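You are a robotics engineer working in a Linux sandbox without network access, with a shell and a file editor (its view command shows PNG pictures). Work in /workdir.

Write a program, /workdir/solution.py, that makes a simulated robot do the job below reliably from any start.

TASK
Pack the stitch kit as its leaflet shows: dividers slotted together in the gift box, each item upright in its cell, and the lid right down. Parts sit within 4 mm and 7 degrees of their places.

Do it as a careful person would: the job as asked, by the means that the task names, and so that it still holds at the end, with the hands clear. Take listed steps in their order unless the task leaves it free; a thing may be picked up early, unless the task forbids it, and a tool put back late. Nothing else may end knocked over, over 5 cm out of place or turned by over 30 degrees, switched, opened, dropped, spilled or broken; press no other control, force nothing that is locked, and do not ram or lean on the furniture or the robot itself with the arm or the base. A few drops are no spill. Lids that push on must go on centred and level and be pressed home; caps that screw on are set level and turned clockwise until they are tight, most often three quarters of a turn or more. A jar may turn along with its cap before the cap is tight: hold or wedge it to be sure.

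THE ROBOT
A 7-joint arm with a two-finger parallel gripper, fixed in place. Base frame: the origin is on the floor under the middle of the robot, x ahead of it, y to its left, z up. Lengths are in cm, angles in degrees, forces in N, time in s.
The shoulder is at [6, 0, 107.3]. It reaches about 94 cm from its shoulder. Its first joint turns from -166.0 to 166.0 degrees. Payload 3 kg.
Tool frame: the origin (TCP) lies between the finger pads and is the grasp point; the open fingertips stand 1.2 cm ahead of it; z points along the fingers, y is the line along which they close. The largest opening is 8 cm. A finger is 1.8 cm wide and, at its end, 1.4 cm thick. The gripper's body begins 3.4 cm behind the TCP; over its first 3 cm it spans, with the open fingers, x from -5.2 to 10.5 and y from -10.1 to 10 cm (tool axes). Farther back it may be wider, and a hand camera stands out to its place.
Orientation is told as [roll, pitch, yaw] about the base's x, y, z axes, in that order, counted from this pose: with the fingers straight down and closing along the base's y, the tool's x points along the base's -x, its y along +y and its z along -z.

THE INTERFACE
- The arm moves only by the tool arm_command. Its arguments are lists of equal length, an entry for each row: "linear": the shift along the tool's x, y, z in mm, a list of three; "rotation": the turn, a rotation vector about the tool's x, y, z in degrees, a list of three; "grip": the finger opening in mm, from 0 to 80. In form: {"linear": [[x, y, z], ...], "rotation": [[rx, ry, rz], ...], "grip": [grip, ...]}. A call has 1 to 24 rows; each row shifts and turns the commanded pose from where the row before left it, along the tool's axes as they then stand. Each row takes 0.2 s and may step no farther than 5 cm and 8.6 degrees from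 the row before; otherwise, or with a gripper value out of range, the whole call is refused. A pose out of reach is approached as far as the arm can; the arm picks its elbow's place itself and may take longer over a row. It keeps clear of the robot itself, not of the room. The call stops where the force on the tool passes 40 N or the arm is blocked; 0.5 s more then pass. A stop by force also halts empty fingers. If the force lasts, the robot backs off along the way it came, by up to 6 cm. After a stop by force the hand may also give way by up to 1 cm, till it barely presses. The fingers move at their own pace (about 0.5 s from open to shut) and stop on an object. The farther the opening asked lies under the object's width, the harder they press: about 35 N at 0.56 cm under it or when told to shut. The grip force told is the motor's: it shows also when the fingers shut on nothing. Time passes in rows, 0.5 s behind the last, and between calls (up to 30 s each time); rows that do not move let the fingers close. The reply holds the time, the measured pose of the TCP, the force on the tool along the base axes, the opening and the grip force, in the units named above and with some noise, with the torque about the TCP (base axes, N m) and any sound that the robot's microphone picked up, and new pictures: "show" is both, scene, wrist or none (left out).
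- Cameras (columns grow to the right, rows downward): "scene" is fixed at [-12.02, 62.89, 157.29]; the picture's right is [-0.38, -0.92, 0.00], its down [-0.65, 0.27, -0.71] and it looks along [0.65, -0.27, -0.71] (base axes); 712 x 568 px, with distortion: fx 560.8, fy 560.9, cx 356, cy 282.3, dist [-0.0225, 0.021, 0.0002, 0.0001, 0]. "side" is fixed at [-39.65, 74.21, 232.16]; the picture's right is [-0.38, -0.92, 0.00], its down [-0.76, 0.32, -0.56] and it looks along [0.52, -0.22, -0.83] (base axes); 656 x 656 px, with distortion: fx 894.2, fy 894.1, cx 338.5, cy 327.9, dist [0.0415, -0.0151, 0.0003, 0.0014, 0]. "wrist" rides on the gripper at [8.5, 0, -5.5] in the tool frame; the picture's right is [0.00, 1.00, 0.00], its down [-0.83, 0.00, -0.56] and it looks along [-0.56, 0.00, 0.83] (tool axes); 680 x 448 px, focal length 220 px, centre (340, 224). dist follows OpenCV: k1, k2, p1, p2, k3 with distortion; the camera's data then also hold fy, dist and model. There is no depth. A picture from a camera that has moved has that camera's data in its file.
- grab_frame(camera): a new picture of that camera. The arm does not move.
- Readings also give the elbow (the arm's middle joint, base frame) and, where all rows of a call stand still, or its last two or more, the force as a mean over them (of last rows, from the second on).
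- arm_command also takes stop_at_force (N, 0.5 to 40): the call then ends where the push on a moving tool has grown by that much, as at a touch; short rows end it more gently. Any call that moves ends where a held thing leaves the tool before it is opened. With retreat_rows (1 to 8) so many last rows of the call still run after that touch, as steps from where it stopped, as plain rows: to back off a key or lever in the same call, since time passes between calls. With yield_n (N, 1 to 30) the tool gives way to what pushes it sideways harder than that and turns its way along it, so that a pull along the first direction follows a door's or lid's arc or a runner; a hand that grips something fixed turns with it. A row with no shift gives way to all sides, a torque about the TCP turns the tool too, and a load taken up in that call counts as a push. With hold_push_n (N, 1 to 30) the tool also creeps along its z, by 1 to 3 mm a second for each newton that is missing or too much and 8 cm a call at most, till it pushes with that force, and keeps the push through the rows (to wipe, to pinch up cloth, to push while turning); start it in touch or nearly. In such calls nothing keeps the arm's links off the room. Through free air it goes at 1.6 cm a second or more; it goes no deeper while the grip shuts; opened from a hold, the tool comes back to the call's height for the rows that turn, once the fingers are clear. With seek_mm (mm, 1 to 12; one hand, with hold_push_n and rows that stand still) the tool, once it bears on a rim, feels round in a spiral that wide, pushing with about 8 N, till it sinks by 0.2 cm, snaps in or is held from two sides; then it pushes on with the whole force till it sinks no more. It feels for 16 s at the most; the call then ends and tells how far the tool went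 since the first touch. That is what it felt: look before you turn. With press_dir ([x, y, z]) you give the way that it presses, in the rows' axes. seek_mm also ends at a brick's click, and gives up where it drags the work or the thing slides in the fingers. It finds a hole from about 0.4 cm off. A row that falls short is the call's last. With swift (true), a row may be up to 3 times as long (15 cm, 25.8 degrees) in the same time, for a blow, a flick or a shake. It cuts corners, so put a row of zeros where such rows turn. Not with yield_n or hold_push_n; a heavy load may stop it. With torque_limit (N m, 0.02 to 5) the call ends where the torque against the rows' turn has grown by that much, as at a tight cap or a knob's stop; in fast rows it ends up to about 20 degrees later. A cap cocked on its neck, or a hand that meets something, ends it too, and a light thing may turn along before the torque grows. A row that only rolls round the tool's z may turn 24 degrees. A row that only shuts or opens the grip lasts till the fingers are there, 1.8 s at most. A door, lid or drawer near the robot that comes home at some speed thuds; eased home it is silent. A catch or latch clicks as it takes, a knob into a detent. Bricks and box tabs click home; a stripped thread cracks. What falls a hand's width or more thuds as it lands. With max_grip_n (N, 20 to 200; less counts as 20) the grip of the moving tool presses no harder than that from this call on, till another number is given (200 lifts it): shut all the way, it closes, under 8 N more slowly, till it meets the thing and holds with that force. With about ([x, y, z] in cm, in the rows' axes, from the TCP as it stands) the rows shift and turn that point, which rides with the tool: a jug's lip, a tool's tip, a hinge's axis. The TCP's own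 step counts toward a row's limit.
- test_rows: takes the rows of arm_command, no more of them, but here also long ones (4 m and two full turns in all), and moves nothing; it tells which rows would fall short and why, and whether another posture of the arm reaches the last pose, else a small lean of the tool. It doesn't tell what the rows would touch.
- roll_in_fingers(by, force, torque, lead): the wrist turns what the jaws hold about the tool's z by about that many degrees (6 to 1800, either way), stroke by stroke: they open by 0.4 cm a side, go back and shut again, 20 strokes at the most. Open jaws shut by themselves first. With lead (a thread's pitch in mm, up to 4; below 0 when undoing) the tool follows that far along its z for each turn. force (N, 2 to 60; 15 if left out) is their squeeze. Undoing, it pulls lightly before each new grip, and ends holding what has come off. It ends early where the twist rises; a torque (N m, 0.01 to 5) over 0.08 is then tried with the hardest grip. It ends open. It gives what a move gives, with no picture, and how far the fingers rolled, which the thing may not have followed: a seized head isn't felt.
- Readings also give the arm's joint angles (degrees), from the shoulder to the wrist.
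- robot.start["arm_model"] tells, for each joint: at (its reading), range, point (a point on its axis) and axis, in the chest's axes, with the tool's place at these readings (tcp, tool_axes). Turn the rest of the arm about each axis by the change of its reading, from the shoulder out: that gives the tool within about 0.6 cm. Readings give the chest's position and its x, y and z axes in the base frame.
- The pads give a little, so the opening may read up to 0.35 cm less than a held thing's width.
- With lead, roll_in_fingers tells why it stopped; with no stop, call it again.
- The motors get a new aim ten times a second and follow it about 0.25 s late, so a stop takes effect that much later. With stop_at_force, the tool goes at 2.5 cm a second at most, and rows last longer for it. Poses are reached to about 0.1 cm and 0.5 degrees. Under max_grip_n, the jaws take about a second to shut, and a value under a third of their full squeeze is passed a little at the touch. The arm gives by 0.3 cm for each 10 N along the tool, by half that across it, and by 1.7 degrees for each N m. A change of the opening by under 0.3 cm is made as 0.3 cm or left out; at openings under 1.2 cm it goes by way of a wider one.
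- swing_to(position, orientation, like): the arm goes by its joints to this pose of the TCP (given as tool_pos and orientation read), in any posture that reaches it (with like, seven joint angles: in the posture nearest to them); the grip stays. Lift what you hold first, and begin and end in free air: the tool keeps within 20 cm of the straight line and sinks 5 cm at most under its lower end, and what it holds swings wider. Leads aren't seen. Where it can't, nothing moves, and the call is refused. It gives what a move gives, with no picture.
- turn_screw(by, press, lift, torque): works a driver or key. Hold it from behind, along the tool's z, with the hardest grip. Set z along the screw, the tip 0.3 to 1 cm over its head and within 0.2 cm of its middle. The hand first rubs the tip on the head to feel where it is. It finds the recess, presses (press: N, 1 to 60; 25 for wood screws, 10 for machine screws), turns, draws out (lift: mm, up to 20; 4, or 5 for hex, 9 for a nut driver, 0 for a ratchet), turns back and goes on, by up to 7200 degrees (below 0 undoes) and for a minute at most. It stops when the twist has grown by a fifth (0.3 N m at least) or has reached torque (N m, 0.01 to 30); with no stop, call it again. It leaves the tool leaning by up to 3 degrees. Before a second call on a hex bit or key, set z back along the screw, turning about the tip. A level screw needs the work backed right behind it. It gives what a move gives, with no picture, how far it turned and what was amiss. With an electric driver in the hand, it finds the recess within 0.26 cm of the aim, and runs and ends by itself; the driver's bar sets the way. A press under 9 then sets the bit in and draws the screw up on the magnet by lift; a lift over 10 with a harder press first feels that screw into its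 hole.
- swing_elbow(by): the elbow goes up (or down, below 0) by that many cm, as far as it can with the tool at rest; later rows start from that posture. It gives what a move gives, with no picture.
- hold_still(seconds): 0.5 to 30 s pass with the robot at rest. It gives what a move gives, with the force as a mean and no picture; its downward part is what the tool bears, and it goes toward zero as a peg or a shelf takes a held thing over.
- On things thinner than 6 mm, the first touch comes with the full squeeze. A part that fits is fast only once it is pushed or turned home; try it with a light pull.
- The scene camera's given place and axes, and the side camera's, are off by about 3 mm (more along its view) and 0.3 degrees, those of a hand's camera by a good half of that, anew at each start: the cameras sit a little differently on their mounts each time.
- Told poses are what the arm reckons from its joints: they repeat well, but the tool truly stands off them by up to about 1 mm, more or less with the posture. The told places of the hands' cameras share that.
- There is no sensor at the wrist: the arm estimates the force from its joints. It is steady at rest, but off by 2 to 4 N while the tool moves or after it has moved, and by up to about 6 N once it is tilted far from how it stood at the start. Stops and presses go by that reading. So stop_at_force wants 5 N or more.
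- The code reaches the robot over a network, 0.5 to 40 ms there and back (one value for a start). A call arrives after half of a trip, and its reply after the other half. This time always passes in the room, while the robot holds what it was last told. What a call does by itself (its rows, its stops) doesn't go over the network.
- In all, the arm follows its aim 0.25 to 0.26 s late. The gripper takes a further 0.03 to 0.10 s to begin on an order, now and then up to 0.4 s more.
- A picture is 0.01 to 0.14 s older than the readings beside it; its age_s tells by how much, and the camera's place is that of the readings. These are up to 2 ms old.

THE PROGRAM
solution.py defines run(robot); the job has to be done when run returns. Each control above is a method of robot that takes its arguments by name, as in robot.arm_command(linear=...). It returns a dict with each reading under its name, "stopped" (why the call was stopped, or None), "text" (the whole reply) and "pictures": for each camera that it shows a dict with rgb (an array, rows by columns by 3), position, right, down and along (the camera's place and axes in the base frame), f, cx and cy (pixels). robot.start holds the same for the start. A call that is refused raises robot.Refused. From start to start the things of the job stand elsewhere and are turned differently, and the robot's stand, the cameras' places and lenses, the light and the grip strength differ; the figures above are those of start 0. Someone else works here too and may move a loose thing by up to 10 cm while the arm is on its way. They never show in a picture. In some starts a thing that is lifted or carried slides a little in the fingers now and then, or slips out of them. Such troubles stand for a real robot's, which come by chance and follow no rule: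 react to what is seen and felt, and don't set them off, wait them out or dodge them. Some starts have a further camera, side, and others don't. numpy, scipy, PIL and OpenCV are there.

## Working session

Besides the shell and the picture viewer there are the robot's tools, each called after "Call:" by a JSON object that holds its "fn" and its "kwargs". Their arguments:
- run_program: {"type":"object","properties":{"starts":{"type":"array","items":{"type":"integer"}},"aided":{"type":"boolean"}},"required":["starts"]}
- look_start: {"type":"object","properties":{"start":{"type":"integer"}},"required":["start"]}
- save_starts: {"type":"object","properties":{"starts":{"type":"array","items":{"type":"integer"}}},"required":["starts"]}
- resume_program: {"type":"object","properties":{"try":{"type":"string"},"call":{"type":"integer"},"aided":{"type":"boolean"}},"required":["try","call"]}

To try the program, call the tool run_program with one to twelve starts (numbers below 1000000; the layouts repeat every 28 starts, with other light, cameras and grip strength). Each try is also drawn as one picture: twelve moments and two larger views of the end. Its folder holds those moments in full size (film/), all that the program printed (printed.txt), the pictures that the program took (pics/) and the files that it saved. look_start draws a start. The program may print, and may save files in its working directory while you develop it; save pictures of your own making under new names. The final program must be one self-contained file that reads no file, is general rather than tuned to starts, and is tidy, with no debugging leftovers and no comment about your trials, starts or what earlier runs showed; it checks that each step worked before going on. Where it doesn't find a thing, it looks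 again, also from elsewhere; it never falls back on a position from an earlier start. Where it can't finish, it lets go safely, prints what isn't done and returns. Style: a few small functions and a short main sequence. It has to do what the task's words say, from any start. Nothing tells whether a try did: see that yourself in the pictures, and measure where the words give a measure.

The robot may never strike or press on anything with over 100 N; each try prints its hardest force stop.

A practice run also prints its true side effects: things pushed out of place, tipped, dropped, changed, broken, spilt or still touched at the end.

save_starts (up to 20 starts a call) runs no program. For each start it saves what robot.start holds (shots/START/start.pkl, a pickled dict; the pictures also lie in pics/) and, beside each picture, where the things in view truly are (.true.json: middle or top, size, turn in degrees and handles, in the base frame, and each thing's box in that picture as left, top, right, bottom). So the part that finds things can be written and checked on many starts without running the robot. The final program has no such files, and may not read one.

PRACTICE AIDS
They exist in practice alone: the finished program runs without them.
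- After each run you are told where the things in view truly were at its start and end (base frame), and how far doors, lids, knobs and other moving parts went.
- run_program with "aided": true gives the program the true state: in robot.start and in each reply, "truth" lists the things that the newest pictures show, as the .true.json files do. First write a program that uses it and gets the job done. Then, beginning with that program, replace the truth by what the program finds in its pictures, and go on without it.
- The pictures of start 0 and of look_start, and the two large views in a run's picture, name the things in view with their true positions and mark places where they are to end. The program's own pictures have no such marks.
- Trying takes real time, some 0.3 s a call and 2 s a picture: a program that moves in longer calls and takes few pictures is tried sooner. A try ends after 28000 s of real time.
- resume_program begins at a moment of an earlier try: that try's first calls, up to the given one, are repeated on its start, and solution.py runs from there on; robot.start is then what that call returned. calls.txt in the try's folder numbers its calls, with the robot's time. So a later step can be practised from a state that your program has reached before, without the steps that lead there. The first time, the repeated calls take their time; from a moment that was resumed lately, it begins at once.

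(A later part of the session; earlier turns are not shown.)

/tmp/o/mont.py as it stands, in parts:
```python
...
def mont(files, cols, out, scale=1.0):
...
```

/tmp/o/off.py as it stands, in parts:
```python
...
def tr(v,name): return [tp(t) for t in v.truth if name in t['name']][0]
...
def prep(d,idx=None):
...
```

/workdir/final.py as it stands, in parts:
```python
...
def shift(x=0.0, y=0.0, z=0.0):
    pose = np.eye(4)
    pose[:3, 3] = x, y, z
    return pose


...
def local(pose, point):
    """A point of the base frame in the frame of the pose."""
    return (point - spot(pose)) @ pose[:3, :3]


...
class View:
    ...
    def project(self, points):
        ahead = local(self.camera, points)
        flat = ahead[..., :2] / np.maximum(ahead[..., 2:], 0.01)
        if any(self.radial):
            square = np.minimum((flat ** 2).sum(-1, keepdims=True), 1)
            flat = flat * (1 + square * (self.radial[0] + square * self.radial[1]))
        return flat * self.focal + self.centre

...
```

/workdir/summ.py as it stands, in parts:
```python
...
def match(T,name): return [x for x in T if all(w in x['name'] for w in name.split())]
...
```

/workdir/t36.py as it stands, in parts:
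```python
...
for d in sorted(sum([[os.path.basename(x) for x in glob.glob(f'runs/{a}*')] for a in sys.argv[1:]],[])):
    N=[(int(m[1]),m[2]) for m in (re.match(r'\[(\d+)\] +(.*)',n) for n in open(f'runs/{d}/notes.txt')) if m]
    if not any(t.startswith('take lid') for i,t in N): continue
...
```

Call:
{"fn": "run_program", "kwargs": {"starts": [28,29,30,31,33,36,37,40,41,44,46,47], "aided": true}}

```text
start 28: the program ran to its end; ended at 152 s after 51 calls; force stops 0; side effects: none; picture: runs/024_start28/film.png
truly, at the start (base frame, cm): teal gift box middle [63.3, 42.1, 77.2], turned -45.0 degrees; long divider middle [53.7, 32.5, 76.4], turned -45.0 degrees; short divider middle [69.3, 23.3, 76.4], turned 45.0 degrees; short divider middle [73.0, 19.6, 76.4], turned 45.0 degrees; short divider middle [76.7, 16.0, 76.4], turned 45.0 degrees; short divider middle [80.3, 12.3, 76.4], turned 45.0 degrees; red thread spool middle [63.7, 30.3, 76.8], turned 31.0 degrees; yellow thread spool middle [46.0, 72.6, 76.8], turned 8.0 degrees; green thread spool middle [26.0, 54.6, 76.8], turned 156.0 degrees; blue thread spool middle [58.1, 33.6, 76.8], turned -69.0 degrees; purple thread spool middle [29.0, 63.5, 76.8], turned -6.0 degrees; black thread spool middle [37.0, 69.2, 76.8], turned 80.0 degrees; pink bead pot middle [49.4, 68.2, 76.7], turned 0.0 degrees; brass thimble middle [33.8, 45.8, 76.0], turned 31.0 degrees; orange tape measure middle [56.2, 66.8, 75.7], turned -137.0 degrees; silver pin tin middle [52.9, 61.5, 75.7], turned 139.0 degrees
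truly, at the end (base frame, cm): teal gift box middle [63.3, 42.0, 77.2], turned -45.0 degrees; long divider middle [63.3, 42.1, 76.8], turned -45.0 degrees; short divider middle [67.5, 28.6, 75.0], turned 43.0 degrees; short divider middle [67.6, 28.8, 75.3], turned 44.0 degrees; short divider middle [76.7, 16.0, 76.4], turned 45.0 degrees; short divider middle [80.3, 12.3, 76.4], turned 45.0 degrees; red thread spool middle [63.7, 30.3, 76.8], turned 31.0 degrees; yellow thread spool middle [46.0, 72.6, 76.8], turned 8.0 degrees; green thread spool middle [26.0, 54.6, 76.8], turned 156.0 degrees; blue thread spool middle [58.1, 33.6, 76.8], turned -69.0 degrees; purple thread spool middle [29.0, 63.5, 76.8], turned -6.0 degrees; black thread spool middle [37.0, 69.2, 76.8], turned 80.0 degrees; pink bead pot middle [49.4, 68.2, 76.7], turned 0.0 degrees; brass thimble middle [33.8, 45.8, 76.0], turned 31.0 degrees; orange tape measure middle [56.2, 66.8, 75.7], turned -137.0 degrees; silver pin tin middle [52.9, 61.5, 75.7], turned 139.0 degrees

start 29: the program ran to its end; ended at 135 s after 49 calls; force stops 0; side effects: none; picture: runs/024_start29/film.png
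truly, at the start (base frame, cm): teal gift box middle [49.1, 42.1, 77.2], turned -45.0 degrees; long divider middle [39.6, 32.5, 76.4], turned -45.0 degrees; short divider middle [55.2, 23.3, 76.4], turned 45.0 degrees; short divider middle [58.8, 19.7, 76.4], turned 45.0 degrees; short divider middle [62.5, 16.0, 76.4], turned 45.0 degrees; short divider middle [66.2, 12.3, 76.4], turned 45.0 degrees; red thread spool middle [20.8, 69.9, 76.8], turned -65.0 degrees; yellow thread spool middle [35.6, 30.9, 76.8], turned 26.0 degrees; green thread spool middle [15.6, 60.1, 76.8], turned -59.0 degrees; blue thread spool middle [46.1, 31.5, 76.8], turned -85.0 degrees; purple thread spool middle [21.4, 61.4, 76.8], turned 11.0 degrees; black thread spool middle [31.7, 54.5, 76.8], turned -54.0 degrees; pink bead pot middle [25.2, 73.0, 76.7], turned -85.0 degrees; brass thimble middle [27.4, 52.4, 76.0], turned 157.0 degrees; orange tape measure middle [29.0, 34.8, 75.4], turned 14.0 degrees; silver pin tin middle [36.5, 74.8, 75.7], turned 103.0 degrees
truly, at the end (base frame, cm): teal gift box middle [49.2, 42.1, 77.2], turned -45.0 degrees; long divider middle [49.3, 42.2, 76.8], turned -45.0 degrees; short divider middle [53.8, 37.8, 78.2], turned 68.0 degrees; short divider middle [44.5, 46.8, 78.5], turned 62.0 degrees; short divider middle [62.5, 16.0, 76.4], turned 45.0 degrees; short divider middle [66.2, 12.3, 76.4], turned 45.0 degrees; red thread spool middle [20.8, 69.9, 76.8], turned -65.0 degrees; yellow thread spool middle [35.6, 30.9, 76.8], turned 26.0 degrees; green thread spool middle [15.6, 60.1, 76.8], turned -59.0 degrees; blue thread spool middle [46.1, 31.5, 76.8], turned -85.0 degrees; purple thread spool middle [21.4, 61.4, 76.8], turned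 11.0 degrees; black thread spool middle [31.7, 54.5, 76.8], turned -54.0 degrees; pink bead pot middle [25.2, 73.0, 76.7], turned -85.0 degrees; brass thimble middle [27.4, 52.4, 76.0], turned 157.0 degrees; orange tape measure middle [29.0, 34.8, 75.4], turned 14.0 degrees; silver pin tin middle [36.5, 74.8, 75.7], turned 103.0 degrees

start 30: the program ran to its end; ended at 111 s after 35 calls; force stops 0; side effects: none; picture: runs/024_start30/film.png
truly, at the start (base frame, cm): teal gift box middle [59.8, 38.5, 77.2], turned -45.0 degrees; long divider middle [49.9, 28.6, 76.4], turned -44.0 degrees; short divider middle [65.6, 19.6, 76.4], turned 46.0 degrees; short divider middle [69.3, 15.9, 76.4], turned 46.0 degrees; short divider middle [73.0, 12.3, 76.4], turned 46.0 degrees; short divider middle [76.7, 8.7, 76.4], turned 46.0 degrees; red thread spool middle [40.2, 67.5, 76.8], turned -160.0 degrees; yellow thread spool middle [23.2, 54.8, 76.8], turned -149.0 degrees; green thread spool middle [35.7, 44.9, 76.8], turned 20.0 degrees; blue thread spool middle [74.7, 37.5, 76.8], turned -137.0 degrees; purple thread spool middle [32.1, 62.4, 76.8], turned 151.0 degrees; black thread spool middle [37.1, 60.7, 76.8], turned 127.0 degrees; pink bead pot middle [44.5, 57.7, 76.7], turned -177.0 degrees; brass thimble middle [51.5, 64.5, 76.0], turned 96.0 degrees; orange tape measure middle [25.2, 46.1, 75.7], turned 138.0 degrees; silver pin tin middle [41.3, 52.3, 75.7], turned 121.0 degrees
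truly, at the end (base frame, cm): teal gift box middle [59.8, 38.5, 77.2], turned -45.0 degrees; long divider middle [51.3, 30.0, 76.1], turned -39.0 degrees; short divider middle [65.6, 19.6, 76.4], turned 46.0 degrees; short divider middle [69.3, 15.9, 76.4], turned 46.0 degrees; short divider middle [73.0, 12.3, 76.4], turned 46.0 degrees; short divider middle [76.7, 8.7, 76.4], turned 46.0 degrees; red thread spool middle [40.2, 67.5, 76.8], turned -160.0 degrees; yellow thread spool middle [23.2, 54.8, 76.8], turned -149.0 degrees; green thread spool middle [35.7, 44.9, 76.8], turned 20.0 degrees; blue thread spool middle [74.7, 37.5, 76.8], turned -137.0 degrees; purple thread spool middle [32.1, 62.4, 76.8], turned 151.0 degrees; black thread spool middle [37.1, 60.7, 76.8], turned 127.0 degrees; pink bead pot middle [44.5, 57.7, 76.7], turned -177.0 degrees; brass thimble middle [51.5, 64.5, 76.0], turned 96.0 degrees; orange tape measure middle [25.2, 46.1, 75.7], turned 138.0 degrees; silver pin tin middle [41.3, 52.3, 75.7], turned 121.0 degrees

start 31: the program ran to its end; ended at 140 s after 50 calls; force stops 0; side effects: none; picture: runs/024_start31/film.png
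truly, at the start (base frame, cm): teal gift box middle [52.7, 45.6, 77.2], turned -45.0 degrees; long divider middle [43.1, 36.1, 76.4], turned -45.0 degrees; short divider middle [58.7, 26.9, 76.4], turned 45.0 degrees; short divider middle [62.4, 23.2, 76.4], turned 45.0 degrees; short divider middle [66.0, 19.5, 76.4], turned 45.0 degrees; short divider middle [69.7, 15.8, 76.4], turned 45.0 degrees; red thread spool middle [55.5, 30.6, 76.8], turned -112.0 degrees; yellow thread spool middle [44.0, 29.8, 76.8], turned -172.0 degrees; green thread spool middle [31.6, 72.9, 76.8], turned 47.0 degrees; blue thread spool middle [43.9, 65.6, 76.8], turned 46.0 degrees; purple thread spool middle [33.0, 49.4, 76.8], turned -151.0 degrees; black thread spool middle [38.1, 70.8, 76.8], turned -90.0 degrees; pink bead pot middle [24.9, 69.4, 76.7], turned -133.0 degrees; brass thimble middle [37.1, 78.5, 76.0], turned 115.0 degrees; orange tape measure middle [17.8, 66.4, 75.7], turned 80.0 degrees; silver pin tin middle [36.0, 37.4, 75.7], turned 124.0 degrees
truly, at the end (base frame, cm): teal gift box middle [52.7, 45.6, 77.2], turned -45.0 degrees; long divider middle [54.0, 46.8, 75.4], turned -46.0 degrees; short divider middle [58.2, 31.5, 76.4], turned 53.0 degrees; short divider middle [47.9, 51.4, 77.8], turned 86.0 degrees; short divider middle [66.0, 19.5, 76.4], turned 45.0 degrees; short divider middle [69.7, 15.8, 76.4], turned 45.0 degrees; red thread spool middle [55.5, 30.6, 76.8], turned -112.0 degrees; yellow thread spool middle [44.0, 29.8, 76.8], turned -172.0 degrees; green thread spool middle [31.6, 72.9, 76.8], turned 47.0 degrees; blue thread spool middle [43.9, 65.6, 76.8], turned 46.0 degrees; purple thread spool middle [33.0, 49.4, 76.8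], turned -151.0 degrees; black thread spool middle [38.1, 70.8, 76.8], turned -90.0 degrees; pink bead pot middle [24.9, 69.4, 76.7], turned -133.0 degrees; brass thimble middle [37.1, 78.5, 76.0], turned 115.0 degrees; orange tape measure middle [17.8, 66.4, 75.7], turned 80.0 degrees; silver pin tin middle [36.0, 37.4, 75.7], turned 124.0 degrees

start 33: the program ran to its end; ended at 144 s after 50 calls; force stops 0; side effects: none; picture: runs/024_start33/film.png
truly, at the start (base frame, cm): teal gift box middle [56.2, 42.1, 77.2], turned -45.0 degrees; long divider middle [46.7, 32.5, 76.4], turned -45.0 degrees; short divider middle [62.2, 23.3, 76.4], turned 45.0 degrees; short divider middle [65.9, 19.6, 76.4], turned 45.0 degrees; short divider middle [69.6, 16.0, 76.4], turned 45.0 degrees; short divider middle [73.3, 12.3, 76.4], turned 45.0 degrees; red thread spool middle [22.1, 62.1, 76.8], turned -28.0 degrees; yellow thread spool middle [33.2, 56.9, 76.8], turned -81.0 degrees; green thread spool middle [16.9, 55.6, 76.8], turned -128.0 degrees; blue thread spool middle [37.3, 65.5, 76.8], turned -23.0 degrees; purple thread spool middle [33.2, 39.4, 76.8], turned 111.0 degrees; black thread spool middle [29.0, 67.0, 76.8], turned 154.0 degrees; pink bead pot middle [42.4, 69.9, 76.7], turned -97.0 degrees; brass thimble middle [34.7, 33.5, 74.8], turned -47.0 degrees; orange tape measure middle [33.9, 73.7, 75.7], turned -11.0 degrees; silver pin tin middle [50.4, 35.0, 75.7], turned 151.0 degrees
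truly, at the end (base frame, cm): teal gift box middle [55.7, 42.6, 77.2], turned -45.0 degrees; long divider middle [55.9, 42.7, 76.8], turned -45.0 degrees; short divider middle [53.3, 45.0, 78.5], turned 55.0 degrees; short divider middle [61.8, 27.6, 75.0], turned 52.0 degrees; short divider middle [69.6, 16.0, 76.4], turned 45.0 degrees; short divider middle [73.3, 12.3, 76.4], turned 45.0 degrees; red thread spool middle [22.1, 62.1, 76.8], turned -28.0 degrees; yellow thread spool middle [33.2, 56.9, 76.8], turned -81.0 degrees; green thread spool middle [16.9, 55.6, 76.8], turned -128.0 degrees; blue thread spool middle [37.3, 65.5, 76.8], turned -23.0 degrees; purple thread spool middle [33.2, 39.4, 76.8], turned 111.0 degrees; black thread spool middle [29.0, 67.0, 76.8], turned 154.0 degrees; pink bead pot middle [42.4, 69.9, 76.7], turned -97.0 degrees; brass thimble middle [34.7, 33.5, 74.8], turned -47.0 degrees; orange tape measure middle [33.9, 73.7, 75.7], turned -11.0 degrees; silver pin tin middle [50.4, 35.0, 75.7], turned 151.0 degrees

start 36: the program ran to its end; ended at 195 s after 78 calls; force stops 0; side effects: none; picture: runs/024_start36/film.png
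truly, at the start (base frame, cm): teal gift box middle [49.2, 42.1, 77.2], turned -45.0 degrees; long divider middle [39.6, 32.5, 76.4], turned -45.0 degrees; short divider middle [55.2, 23.3, 76.4], turned 45.0 degrees; short divider middle [58.8, 19.6, 76.4], turned 45.0 degrees; short divider middle [62.5, 16.0, 76.4], turned 45.0 degrees; short divider middle [66.2, 12.3, 76.4], turned 45.0 degrees; red thread spool middle [27.3, 63.8, 76.8], turned -46.0 degrees; yellow thread spool middle [19.5, 63.6, 76.8], turned 75.0 degrees; green thread spool middle [18.7, 47.9, 76.8], turned 75.0 degrees; blue thread spool middle [24.5, 68.9, 76.8], turned 18.0 degrees; purple thread spool middle [9.6, 63.6, 75.4], turned 42.0 degrees; black thread spool middle [42.2, 64.8, 76.8], turned 40.0 degrees; pink bead pot middle [42.8, 75.6, 75.5], turned -44.0 degrees; brass thimble middle [54.5, 29.4, 76.0], turned -106.0 degrees; orange tape measure middle [13.6, 54.9, 75.7], turned 1.0 degrees; silver pin tin middle [34.1, 66.5, 75.7], turned -175.0 degrees
truly, at the end (base frame, cm): teal gift box middle [49.2, 42.1, 77.2], turned -45.0 degrees; long divider middle [49.2, 42.1, 76.8], turned -46.0 degrees; short divider middle [44.7, 46.7, 76.8], turned 45.0 degrees; short divider middle [53.8, 37.4, 76.8], turned 44.0 degrees; short divider middle [58.2, 22.6, 75.5], turned 46.0 degrees; short divider middle [47.5, 43.9, 78.3], turned 63.0 degrees; red thread spool middle [27.3, 63.8, 76.8], turned -46.0 degrees; yellow thread spool middle [19.5, 63.6, 76.8], turned 75.0 degrees; green thread spool middle [18.7, 47.9, 76.8], turned 75.0 degrees; blue thread spool middle [24.5, 68.9, 76.8], turned 18.0 degrees; purple thread spool middle [9.6, 63.6, 75.4], turned 42.0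 degrees; black thread spool middle [42.2, 64.8, 76.8], turned 40.0 degrees; pink bead pot middle [42.8, 75.6, 75.5], turned -44.0 degrees; brass thimble middle [54.5, 29.4, 76.0], turned -106.0 degrees; orange tape measure middle [13.6, 54.9, 75.7], turned 1.0 degrees; silver pin tin middle [34.1, 66.5, 75.7], turned -175.0 degrees

start 37: the program ran to its end; ended at 210 s after 84 calls; force stops 0; side effects: none; picture: runs/024_start37/film.png
truly, at the start (base frame, cm): teal gift box middle [52.7, 45.6, 77.2], turned -45.0 degrees; long divider middle [43.1, 36.1, 76.4], turned -45.0 degrees; short divider middle [58.7, 26.9, 76.4], turned 45.0 degrees; short divider middle [62.4, 23.2, 76.4], turned 45.0 degrees; short divider middle [66.0, 19.5, 76.4], turned 45.0 degrees; short divider middle [69.7, 15.8, 76.4], turned 45.0 degrees; red thread spool middle [17.6, 66.4, 76.8], turned -95.0 degrees; yellow thread spool middle [34.3, 61.9, 76.8], turned -66.0 degrees; green thread spool middle [35.1, 37.2, 76.8], turned 12.0 degrees; blue thread spool middle [20.9, 56.1, 76.8], turned 45.0 degrees; purple thread spool middle [42.1, 70.3, 76.8], turned 161.0 degrees; black thread spool middle [35.9, 72.1, 76.8], turned -37.0 degrees; pink bead pot middle [31.8, 77.9, 76.7], turned 113.0 degrees; brass thimble middle [22.3, 60.0, 76.0], turned -38.0 degrees; orange tape measure middle [24.7, 49.4, 75.7], turned 136.0 degrees; silver pin tin middle [11.9, 59.3, 75.5], turned -152.0 degrees
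truly, at the end (base frame, cm): teal gift box middle [52.8, 45.7, 77.2], turned -46.0 degrees; long divider middle [52.8, 45.7, 76.8], turned -46.0 degrees; short divider middle [48.3, 50.3, 76.8], turned 45.0 degrees; short divider middle [57.3, 41.1, 76.8], turned 44.0 degrees; short divider middle [58.8, 31.7, 75.0], turned 53.0 degrees; short divider middle [62.6, 28.2, 75.7], turned 46.0 degrees; red thread spool middle [17.6, 66.4, 76.8], turned -95.0 degrees; yellow thread spool middle [34.3, 61.9, 76.8], turned -66.0 degrees; green thread spool middle [35.1, 37.2, 76.8], turned 12.0 degrees; blue thread spool middle [20.9, 56.1, 76.8], turned 45.0 degrees; purple thread spool middle [42.1, 70.3, 76.8], turned 161.0 degrees; black thread spool middle [35.9, 72.1, 76.8], turned -37.0 degrees; pink bead pot middle [31.8, 77.9, 76.7], turned 113.0 degrees; brass thimble middle [22.3, 60.0, 76.0], turned -38.0 degrees; orange tape measure middle [24.7, 49.4, 75.7], turned 136.0 degrees; silver pin tin middle [11.8, 59.3, 75.5], turned -152.0 degrees

start 40: the program ran to its end; ended at 223 s after 88 calls; force stops 0; side effects: none; picture: runs/024_start40/film.png
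truly, at the start (base frame, cm): teal gift box middle [66.8, 38.5, 77.2], turned -45.0 degrees; long divider middle [57.0, 28.5, 76.4], turned -44.0 degrees; short divider middle [72.7, 19.5, 76.4], turned 46.0 degrees; short divider middle [76.4, 15.9, 76.4], turned 46.0 degrees; short divider middle [80.1, 12.2, 76.4], turned 46.0 degrees; short divider middle [83.8, 8.6, 76.4], turned 46.0 degrees; red thread spool middle [66.4, 27.3, 76.8], turned 126.0 degrees; yellow thread spool middle [40.3, 56.5, 76.8], turned 172.0 degrees; green thread spool middle [59.4, 58.5, 76.8], turned 85.0 degrees; blue thread spool middle [47.1, 45.4, 76.8], turned 72.0 degrees; purple thread spool middle [28.5, 53.7, 76.8], turned -141.0 degrees; black thread spool middle [51.0, 67.8, 76.8], turned 164.0 degrees; pink bead pot middle [36.3, 63.0, 76.7], turned -9.0 degrees; brass thimble middle [53.7, 51.2, 76.0], turned -139.0 degrees; orange tape measure middle [43.5, 49.9, 75.7], turned 107.0 degrees; silver pin tin middle [39.2, 43.0, 75.7], turned -159.0 degrees
truly, at the end (base frame, cm): teal gift box middle [66.9, 38.7, 77.2], turned -45.0 degrees; long divider middle [66.9, 38.7, 76.8], turned -45.0 degrees; short divider middle [68.4, 37.2, 76.8], turned 44.0 degrees; short divider middle [71.4, 34.1, 76.8], turned 44.0 degrees; short divider middle [65.4, 40.1, 76.8], turned 45.0 degrees; short divider middle [83.4, 9.2, 77.4], turned 46.0 degrees; red thread spool middle [66.4, 27.3, 76.8], turned 126.0 degrees; yellow thread spool middle [40.3, 56.5, 76.8], turned 172.0 degrees; green thread spool middle [59.4, 58.5, 76.8], turned 85.0 degrees; blue thread spool middle [47.1, 45.4, 76.8], turned 72.0 degrees; purple thread spool middle [28.5, 53.7, 76.8], turned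 -141.0 degrees; black thread spool middle [51.0, 67.8, 76.8], turned 164.0 degrees; pink bead pot middle [36.3, 63.0, 76.7], turned -9.0 degrees; brass thimble middle [53.7, 51.2, 76.0], turned -139.0 degrees; orange tape measure middle [43.5, 49.9, 75.7], turned 107.0 degrees; silver pin tin middle [39.2, 43.0, 75.7], turned -159.0 degrees

start 41: the program ran to its end; ended at 111 s after 35 calls; force stops 0; side effects: none; picture: runs/024_start41/film.png
truly, at the start (base frame, cm): teal gift box middle [63.3, 35.0, 77.2], turned -45.0 degrees; long divider middle [53.4, 25.1, 76.4], turned -45.0 degrees; short divider middle [68.9, 15.9, 76.4], turned 45.0 degrees; short divider middle [72.6, 12.2, 76.4], turned 45.0 degrees; short divider middle [76.3, 8.5, 76.4], turned 45.0 degrees; short divider middle [79.9, 4.8, 76.4], turned 45.0 degrees; red thread spool middle [50.1, 68.1, 76.8], turned 165.0 degrees; yellow thread spool middle [53.3, 57.3, 76.8], turned -86.0 degrees; green thread spool middle [39.7, 53.5, 76.8], turned 164.0 degrees; blue thread spool middle [44.0, 63.9, 76.8], turned 43.0 degrees; purple thread spool middle [23.1, 51.1, 76.8], turned -114.0 degrees; black thread spool middle [78.9, 37.3, 76.8], turned 122.0 degrees; pink bead pot middle [34.7, 39.7, 76.7], turned -141.0 degrees; brass thimble middle [39.9, 32.1, 76.0], turned 165.0 degrees; orange tape measure middle [35.9, 59.7, 75.7], turned -161.0 degrees; silver pin tin middle [52.0, 49.0, 75.7], turned -82.0 degrees
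truly, at the end (base frame, cm): teal gift box middle [63.3, 35.0, 77.2], turned -45.0 degrees; long divider middle [58.2, 29.7, 75.0], turned -45.0 degrees; short divider middle [64.7, 33.9, 76.8], turned 67.0 degrees; short divider middle [72.6, 12.2, 76.4], turned 45.0 degrees; short divider middle [76.3, 8.5, 76.4], turned 45.0 degrees; short divider middle [79.9, 4.8, 76.4], turned 45.0 degrees; red thread spool middle [50.1, 68.1, 76.8], turned 165.0 degrees; yellow thread spool middle [53.3, 57.3, 76.8], turned -86.0 degrees; green thread spool middle [39.7, 53.5, 76.8], turned 164.0 degrees; blue thread spool middle [44.0, 63.9, 76.8], turned 43.0 degrees; purple thread spool middle [23.1, 51.1, 76.8], turned -114.0 degrees; black thread spool middle [78.9, 37.3, 76.8], turned 122.0 degrees; pink bead pot middle [34.7, 39.7, 76.7], turned -141.0 degrees; brass thimble middle [39.9, 32.1, 76.0], turned 165.0 degrees; orange tape measure middle [35.9, 59.7, 75.7], turned -161.0 degrees; silver pin tin middle [52.0, 49.0, 75.7], turned -82.0 degrees

start 44: the program ran to its end; ended at 135 s after 49 calls; force stops 0; side effects: none; picture: runs/024_start44/film.png
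truly, at the start (base frame, cm): teal gift box middle [49.2, 42.1, 77.2], turned -45.0 degrees; long divider middle [39.6, 32.5, 76.4], turned -45.0 degrees; short divider middle [55.2, 23.3, 76.4], turned 45.0 degrees; short divider middle [58.8, 19.6, 76.4], turned 45.0 degrees; short divider middle [62.5, 16.0, 76.4], turned 45.0 degrees; short divider middle [66.2, 12.3, 76.4], turned 45.0 degrees; red thread spool middle [15.8, 50.1, 76.8], turned -98.0 degrees; yellow thread spool middle [32.8, 33.7, 76.8], turned -35.0 degrees; green thread spool middle [26.5, 55.2, 76.8], turned -22.0 degrees; blue thread spool middle [37.8, 42.5, 76.8], turned -117.0 degrees; purple thread spool middle [25.5, 42.7, 76.8], turned -147.0 degrees; black thread spool middle [19.7, 68.4, 76.8], turned -58.0 degrees; pink bead pot middle [50.6, 29.3, 76.7], turned -107.0 degrees; brass thimble middle [47.5, 32.9, 76.0], turned 52.0 degrees; orange tape measure middle [9.9, 58.1, 75.7], turned 54.0 degrees; silver pin tin middle [13.9, 63.2, 75.7], turned -108.0 degrees
truly, at the end (base frame, cm): teal gift box middle [49.2, 42.0, 77.2], turned -45.0 degrees; long divider middle [49.2, 42.0, 76.8], turned -45.0 degrees; short divider middle [44.6, 47.6, 78.2], turned 66.0 degrees; short divider middle [58.9, 19.8, 76.4], turned 45.0 degrees; short divider middle [62.5, 16.0, 76.4], turned 45.0 degrees; short divider middle [66.2, 12.3, 76.4], turned 45.0 degrees; red thread spool middle [15.8, 50.1, 76.8], turned -98.0 degrees; yellow thread spool middle [32.8, 33.7, 76.8], turned -35.0 degrees; green thread spool middle [26.5, 55.2, 76.8], turned -22.0 degrees; blue thread spool middle [37.8, 42.5, 76.8], turned -117.0 degrees; purple thread spool middle [25.5, 42.7, 76.8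], turned -147.0 degrees; black thread spool middle [19.7, 68.4, 76.8], turned -58.0 degrees; pink bead pot middle [50.6, 29.3, 76.7], turned -107.0 degrees; brass thimble middle [47.5, 32.9, 76.0], turned 52.0 degrees; orange tape measure middle [9.9, 58.1, 75.7], turned 54.0 degrees; silver pin tin middle [13.9, 63.2, 75.7], turned -108.0 degrees

start 46: the program ran to its end; ended at 209 s after 84 calls; force stops 0; side effects: none; picture: runs/024_start46/film.png
truly, at the start (base frame, cm): teal gift box middle [52.7, 31.5, 77.2], turned -45.0 degrees; long divider middle [43.1, 21.9, 76.4], turned -45.0 degrees; short divider middle [58.7, 12.7, 76.4], turned 45.0 degrees; short divider middle [62.4, 9.0, 76.4], turned 45.0 degrees; short divider middle [66.0, 5.4, 76.4], turned 45.0 degrees; short divider middle [69.7, 1.7, 76.4], turned 45.0 degrees; red thread spool middle [45.1, 65.9, 75.4], turned -39.0 degrees; yellow thread spool middle [25.4, 58.9, 76.8], turned 157.0 degrees; green thread spool middle [21.6, 43.6, 76.8], turned -80.0 degrees; blue thread spool middle [19.9, 53.4, 76.8], turned 27.0 degrees; purple thread spool middle [40.5, 55.4, 76.8], turned -180.0 degrees; black thread spool middle [41.2, 46.9, 76.8], turned 3.0 degrees; pink bead pot middle [35.9, 24.0, 76.7], turned 51.0 degrees; brass thimble middle [37.3, 63.2, 76.0], turned -147.0 degrees; orange tape measure middle [36.2, 43.3, 75.7], turned 53.0 degrees; silver pin tin middle [30.6, 36.9, 75.7], turned 149.0 degrees
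truly, at the end (base frame, cm): teal gift box middle [52.8, 31.5, 77.2], turned -45.0 degrees; long divider middle [52.8, 31.5, 76.8], turned -45.0 degrees; short divider middle [54.3, 30.0, 76.8], turned 45.0 degrees; short divider middle [57.4, 27.0, 76.8], turned 45.0 degrees; short divider middle [63.1, 9.6, 76.0], turned 58.0 degrees; short divider middle [66.6, 6.2, 77.1], turned 47.0 degrees; red thread spool middle [45.1, 65.9, 75.4], turned -39.0 degrees; yellow thread spool middle [25.4, 58.9, 76.8], turned 157.0 degrees; green thread spool middle [21.6, 43.6, 76.8], turned -80.0 degrees; blue thread spool middle [19.9, 53.4, 76.8], turned 27.0 degrees; purple thread spool middle [40.5, 55.4, 76.8], turned -180.0 degrees; black thread spool middle [41.2, 46.9, 76.8], turned 3.0 degrees; pink bead pot middle [35.9, 24.0, 76.7], turned 51.0 degrees; brass thimble middle [37.3, 63.2, 76.0], turned -147.0 degrees; orange tape measure middle [36.2, 43.3, 75.7], turned 53.0 degrees; silver pin tin middle [30.6, 36.9, 75.7], turned 149.0 degrees

start 47: the program ran to its end; ended at 110 s after 37 calls; force stops 0; side effects: none; picture: runs/024_start47/film.png
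truly, at the start (base frame, cm): teal gift box middle [49.1, 35.0, 77.2], turned -45.0 degrees; long divider middle [39.6, 25.5, 76.4], turned -45.0 degrees; short divider middle [55.2, 16.3, 76.4], turned 45.0 degrees; short divider middle [58.8, 12.6, 76.4], turned 45.0 degrees; short divider middle [62.5, 8.9, 76.4], turned 45.0 degrees; short divider middle [66.2, 5.2, 76.4], turned 45.0 degrees; red thread spool middle [36.4, 56.5, 76.8], turned -180.0 degrees; yellow thread spool middle [25.0, 35.8, 76.8], turned 134.0 degrees; green thread spool middle [13.6, 55.0, 76.8], turned -45.0 degrees; blue thread spool middle [31.7, 39.7, 76.8], turned 164.0 degrees; purple thread spool middle [38.6, 50.8, 76.8], turned 164.0 degrees; black thread spool middle [26.7, 44.7, 76.8], turned 42.0 degrees; pink bead pot middle [41.4, 29.7, 76.7], turned -137.0 degrees; brass thimble middle [29.5, 57.9, 76.0], turned 56.0 degrees; orange tape measure middle [39.3, 64.6, 75.7], turned 134.0 degrees; silver pin tin middle [12.6, 46.1, 75.7], turned 135.0 degrees
truly, at the end (base frame, cm): teal gift box middle [49.1, 35.0, 77.2], turned -45.0 degrees; long divider middle [47.9, 34.5, 77.6], turned -30.0 degrees; short divider middle [49.8, 23.9, 78.3], turned 45.0 degrees; short divider middle [58.8, 12.6, 76.4], turned 45.0 degrees; short divider middle [62.5, 8.9, 76.4], turned 45.0 degrees; short divider middle [66.2, 5.2, 76.4], turned 45.0 degrees; red thread spool middle [36.4, 56.5, 76.8], turned -180.0 degrees; yellow thread spool middle [25.0, 35.8, 76.8], turned 134.0 degrees; green thread spool middle [13.6, 55.0, 76.8], turned -45.0 degrees; blue thread spool middle [31.7, 39.7, 76.8], turned 164.0 degrees; purple thread spool middle [38.6, 50.8, 76.8], turned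 164.0 degrees; black thread spool middle [26.7, 44.7, 76.8], turned 42.0 degrees; pink bead pot middle [41.4, 29.7, 76.7], turned -137.0 degrees; brass thimble middle [29.5, 57.9, 76.0], turned 56.0 degrees; orange tape measure middle [39.3, 64.6, 75.7], turned 134.0 degrees; silver pin tin middle [12.6, 46.1, 75.7], turned 135.0 degrees
```

```bash
cd /workdir && export OMP_NUM_THREADS=1 OPENBLAS_NUM_THREADS=1; cat > t37.py <<'E'
from off import *
import sys,glob,os,re,pickle
S=[]
ims=[]
for d in sorted(os.path.basename(x) for x in glob.glob('runs/024*')):
    N=[(int(m[1]),m[2]) for m in (re.match(r'\[(\d+)\] +(.*)',n) for n in open(f'runs/{d}/notes.txt')) if m]
    V,T,views,b=prep(d); prev=None
    for i,t in N:
        if t.startswith('SAMPLE'):
            ks=[k for k in V if k>i][:6]; vs=[V[k] for k in ks]
            tt={}
            for v in vs:
                dv=[x for x in v.truth if 'divider' in x['name']]
                if len(dv)==5: tt=dv
            tb=tr(vs[3],'box')@shift(z=2.3)
            odd=[x for x in tt if not(x['tilt']<4 and (abs(x['centre'][2]-76.4)<.15 and min(norm(np.array(x['centre'])-y['centre']) for y in T)<.6 or abs(x['centre'][2]-76.8)<.1 and abs(x['yaw'])<48))]
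            new=[x for x in odd if not prev or min(norm(np.array(x['centre'])-y['centre']) for y in prev)>.2]; prev=odd
            print(d,i,t,[(x['name'][:5],local(tb,np.array(x['centre'])).round(1).tolist(),x['yaw']+45,x['tilt']) for x in new])
            if new:
                c=np.array(new[0]['centre']); v=min(vs,key=lambda v:abs(norm((v.eye-c)[:2])-10)); p=v.project(c)
                im=cv2.getRectSubPix(v.rgb[...,::-1].astype(np.uint8),(220,180),tuple(p.astype(float)))[::-1,::-1]
                im=cv2.resize(im,None,fx=1.3,fy=1.3); cv2.putText(im,f'{d[9:]}:{i}',(5,20),0,.6,(0,0,255),2); ims.append(im)
mont(ims,5,'v/a.png')
E
python t37.py
```

```text
024_start28 32 SAMPLE 4 [('short', [12.4, -6.5, -4.5], 88.0, 90)]
024_start28 45 SAMPLE 3 [('short', [12.4, -6.3, -4.2], 89.0, 90)]
024_start29 30 SAMPLE 4 [('long ', [0.1, 0.1, -2.7], 0.0, 5), ('short', [6.3, 0.2, -1.3], 113.0, 7)]
024_start29 43 SAMPLE 3 [('short', [-6.6, -0.0, -1.0], 107.0, 28)]
024_start30 16 SAMPLE 0 [('long ', [0.0, -12.0, -3.4], 6.0, 70)]
024_start30 29 SAMPLE 4 []
024_start31 31 SAMPLE 4 [('short', [13.9, -6.1, -3.1], 98.0, 0)]
024_start31 44 SAMPLE 3 [('long ', [0.1, 1.8, -4.1], -1.0, 90), ('short', [-7.5, 0.7, -1.7], 131.0, 69)]
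024_start33 31 SAMPLE 3 [('long ', [0.1, 0.2, -2.7], 0.0, 6), ('short', [-3.4, -0.0, -1.0], 100.0, 88)]
024_start33 44 SAMPLE 2 [('short', [14.9, -6.3, -4.5], 97.0, 90)]
024_start36 72 SAMPLE 1 [('short', [20.2, -7.4, -4.0], 91.0, 110), ('short', [-2.5, 0.1, -1.2], 108.0, 8)]
024_start37 65 SAMPLE 1 [('short', [14.2, -5.4, -4.5], 98.0, 90)]
024_start37 78 SAMPLE 2 [('short', [19.4, -5.1, -3.8], 91.0, 63)]
024_start40 82 SAMPLE 3 [('short', [32.5, -9.2, -2.1], 91.0, 0)]
024_start41 16 SAMPLE 0 [('long ', [0.1, -7.4, -4.5], 0.0, 90)]
024_start41 29 SAMPLE 2 [('short', [1.8, 0.2, -2.7], 112.0, 0)]
024_start44 30 SAMPLE 3 [('short', [-7.2, 0.7, -1.3], 111.0, 80)]
024_start44 43 SAMPLE 4 []
024_start46 65 SAMPLE 1 [('short', [22.8, -8.2, -3.5], 103.0, 90)]
024_start46 78 SAMPLE 3 [('short', [27.6, -8.1, -2.4], 92.0, 9)]
024_start47 18 SAMPLE 0 [('long ', [-0.5, -1.2, -1.9], 15.0, 87)]
024_start47 31 SAMPLE 3 [('short', [8.3, -7.4, -1.2], 90.0, 90)]
```

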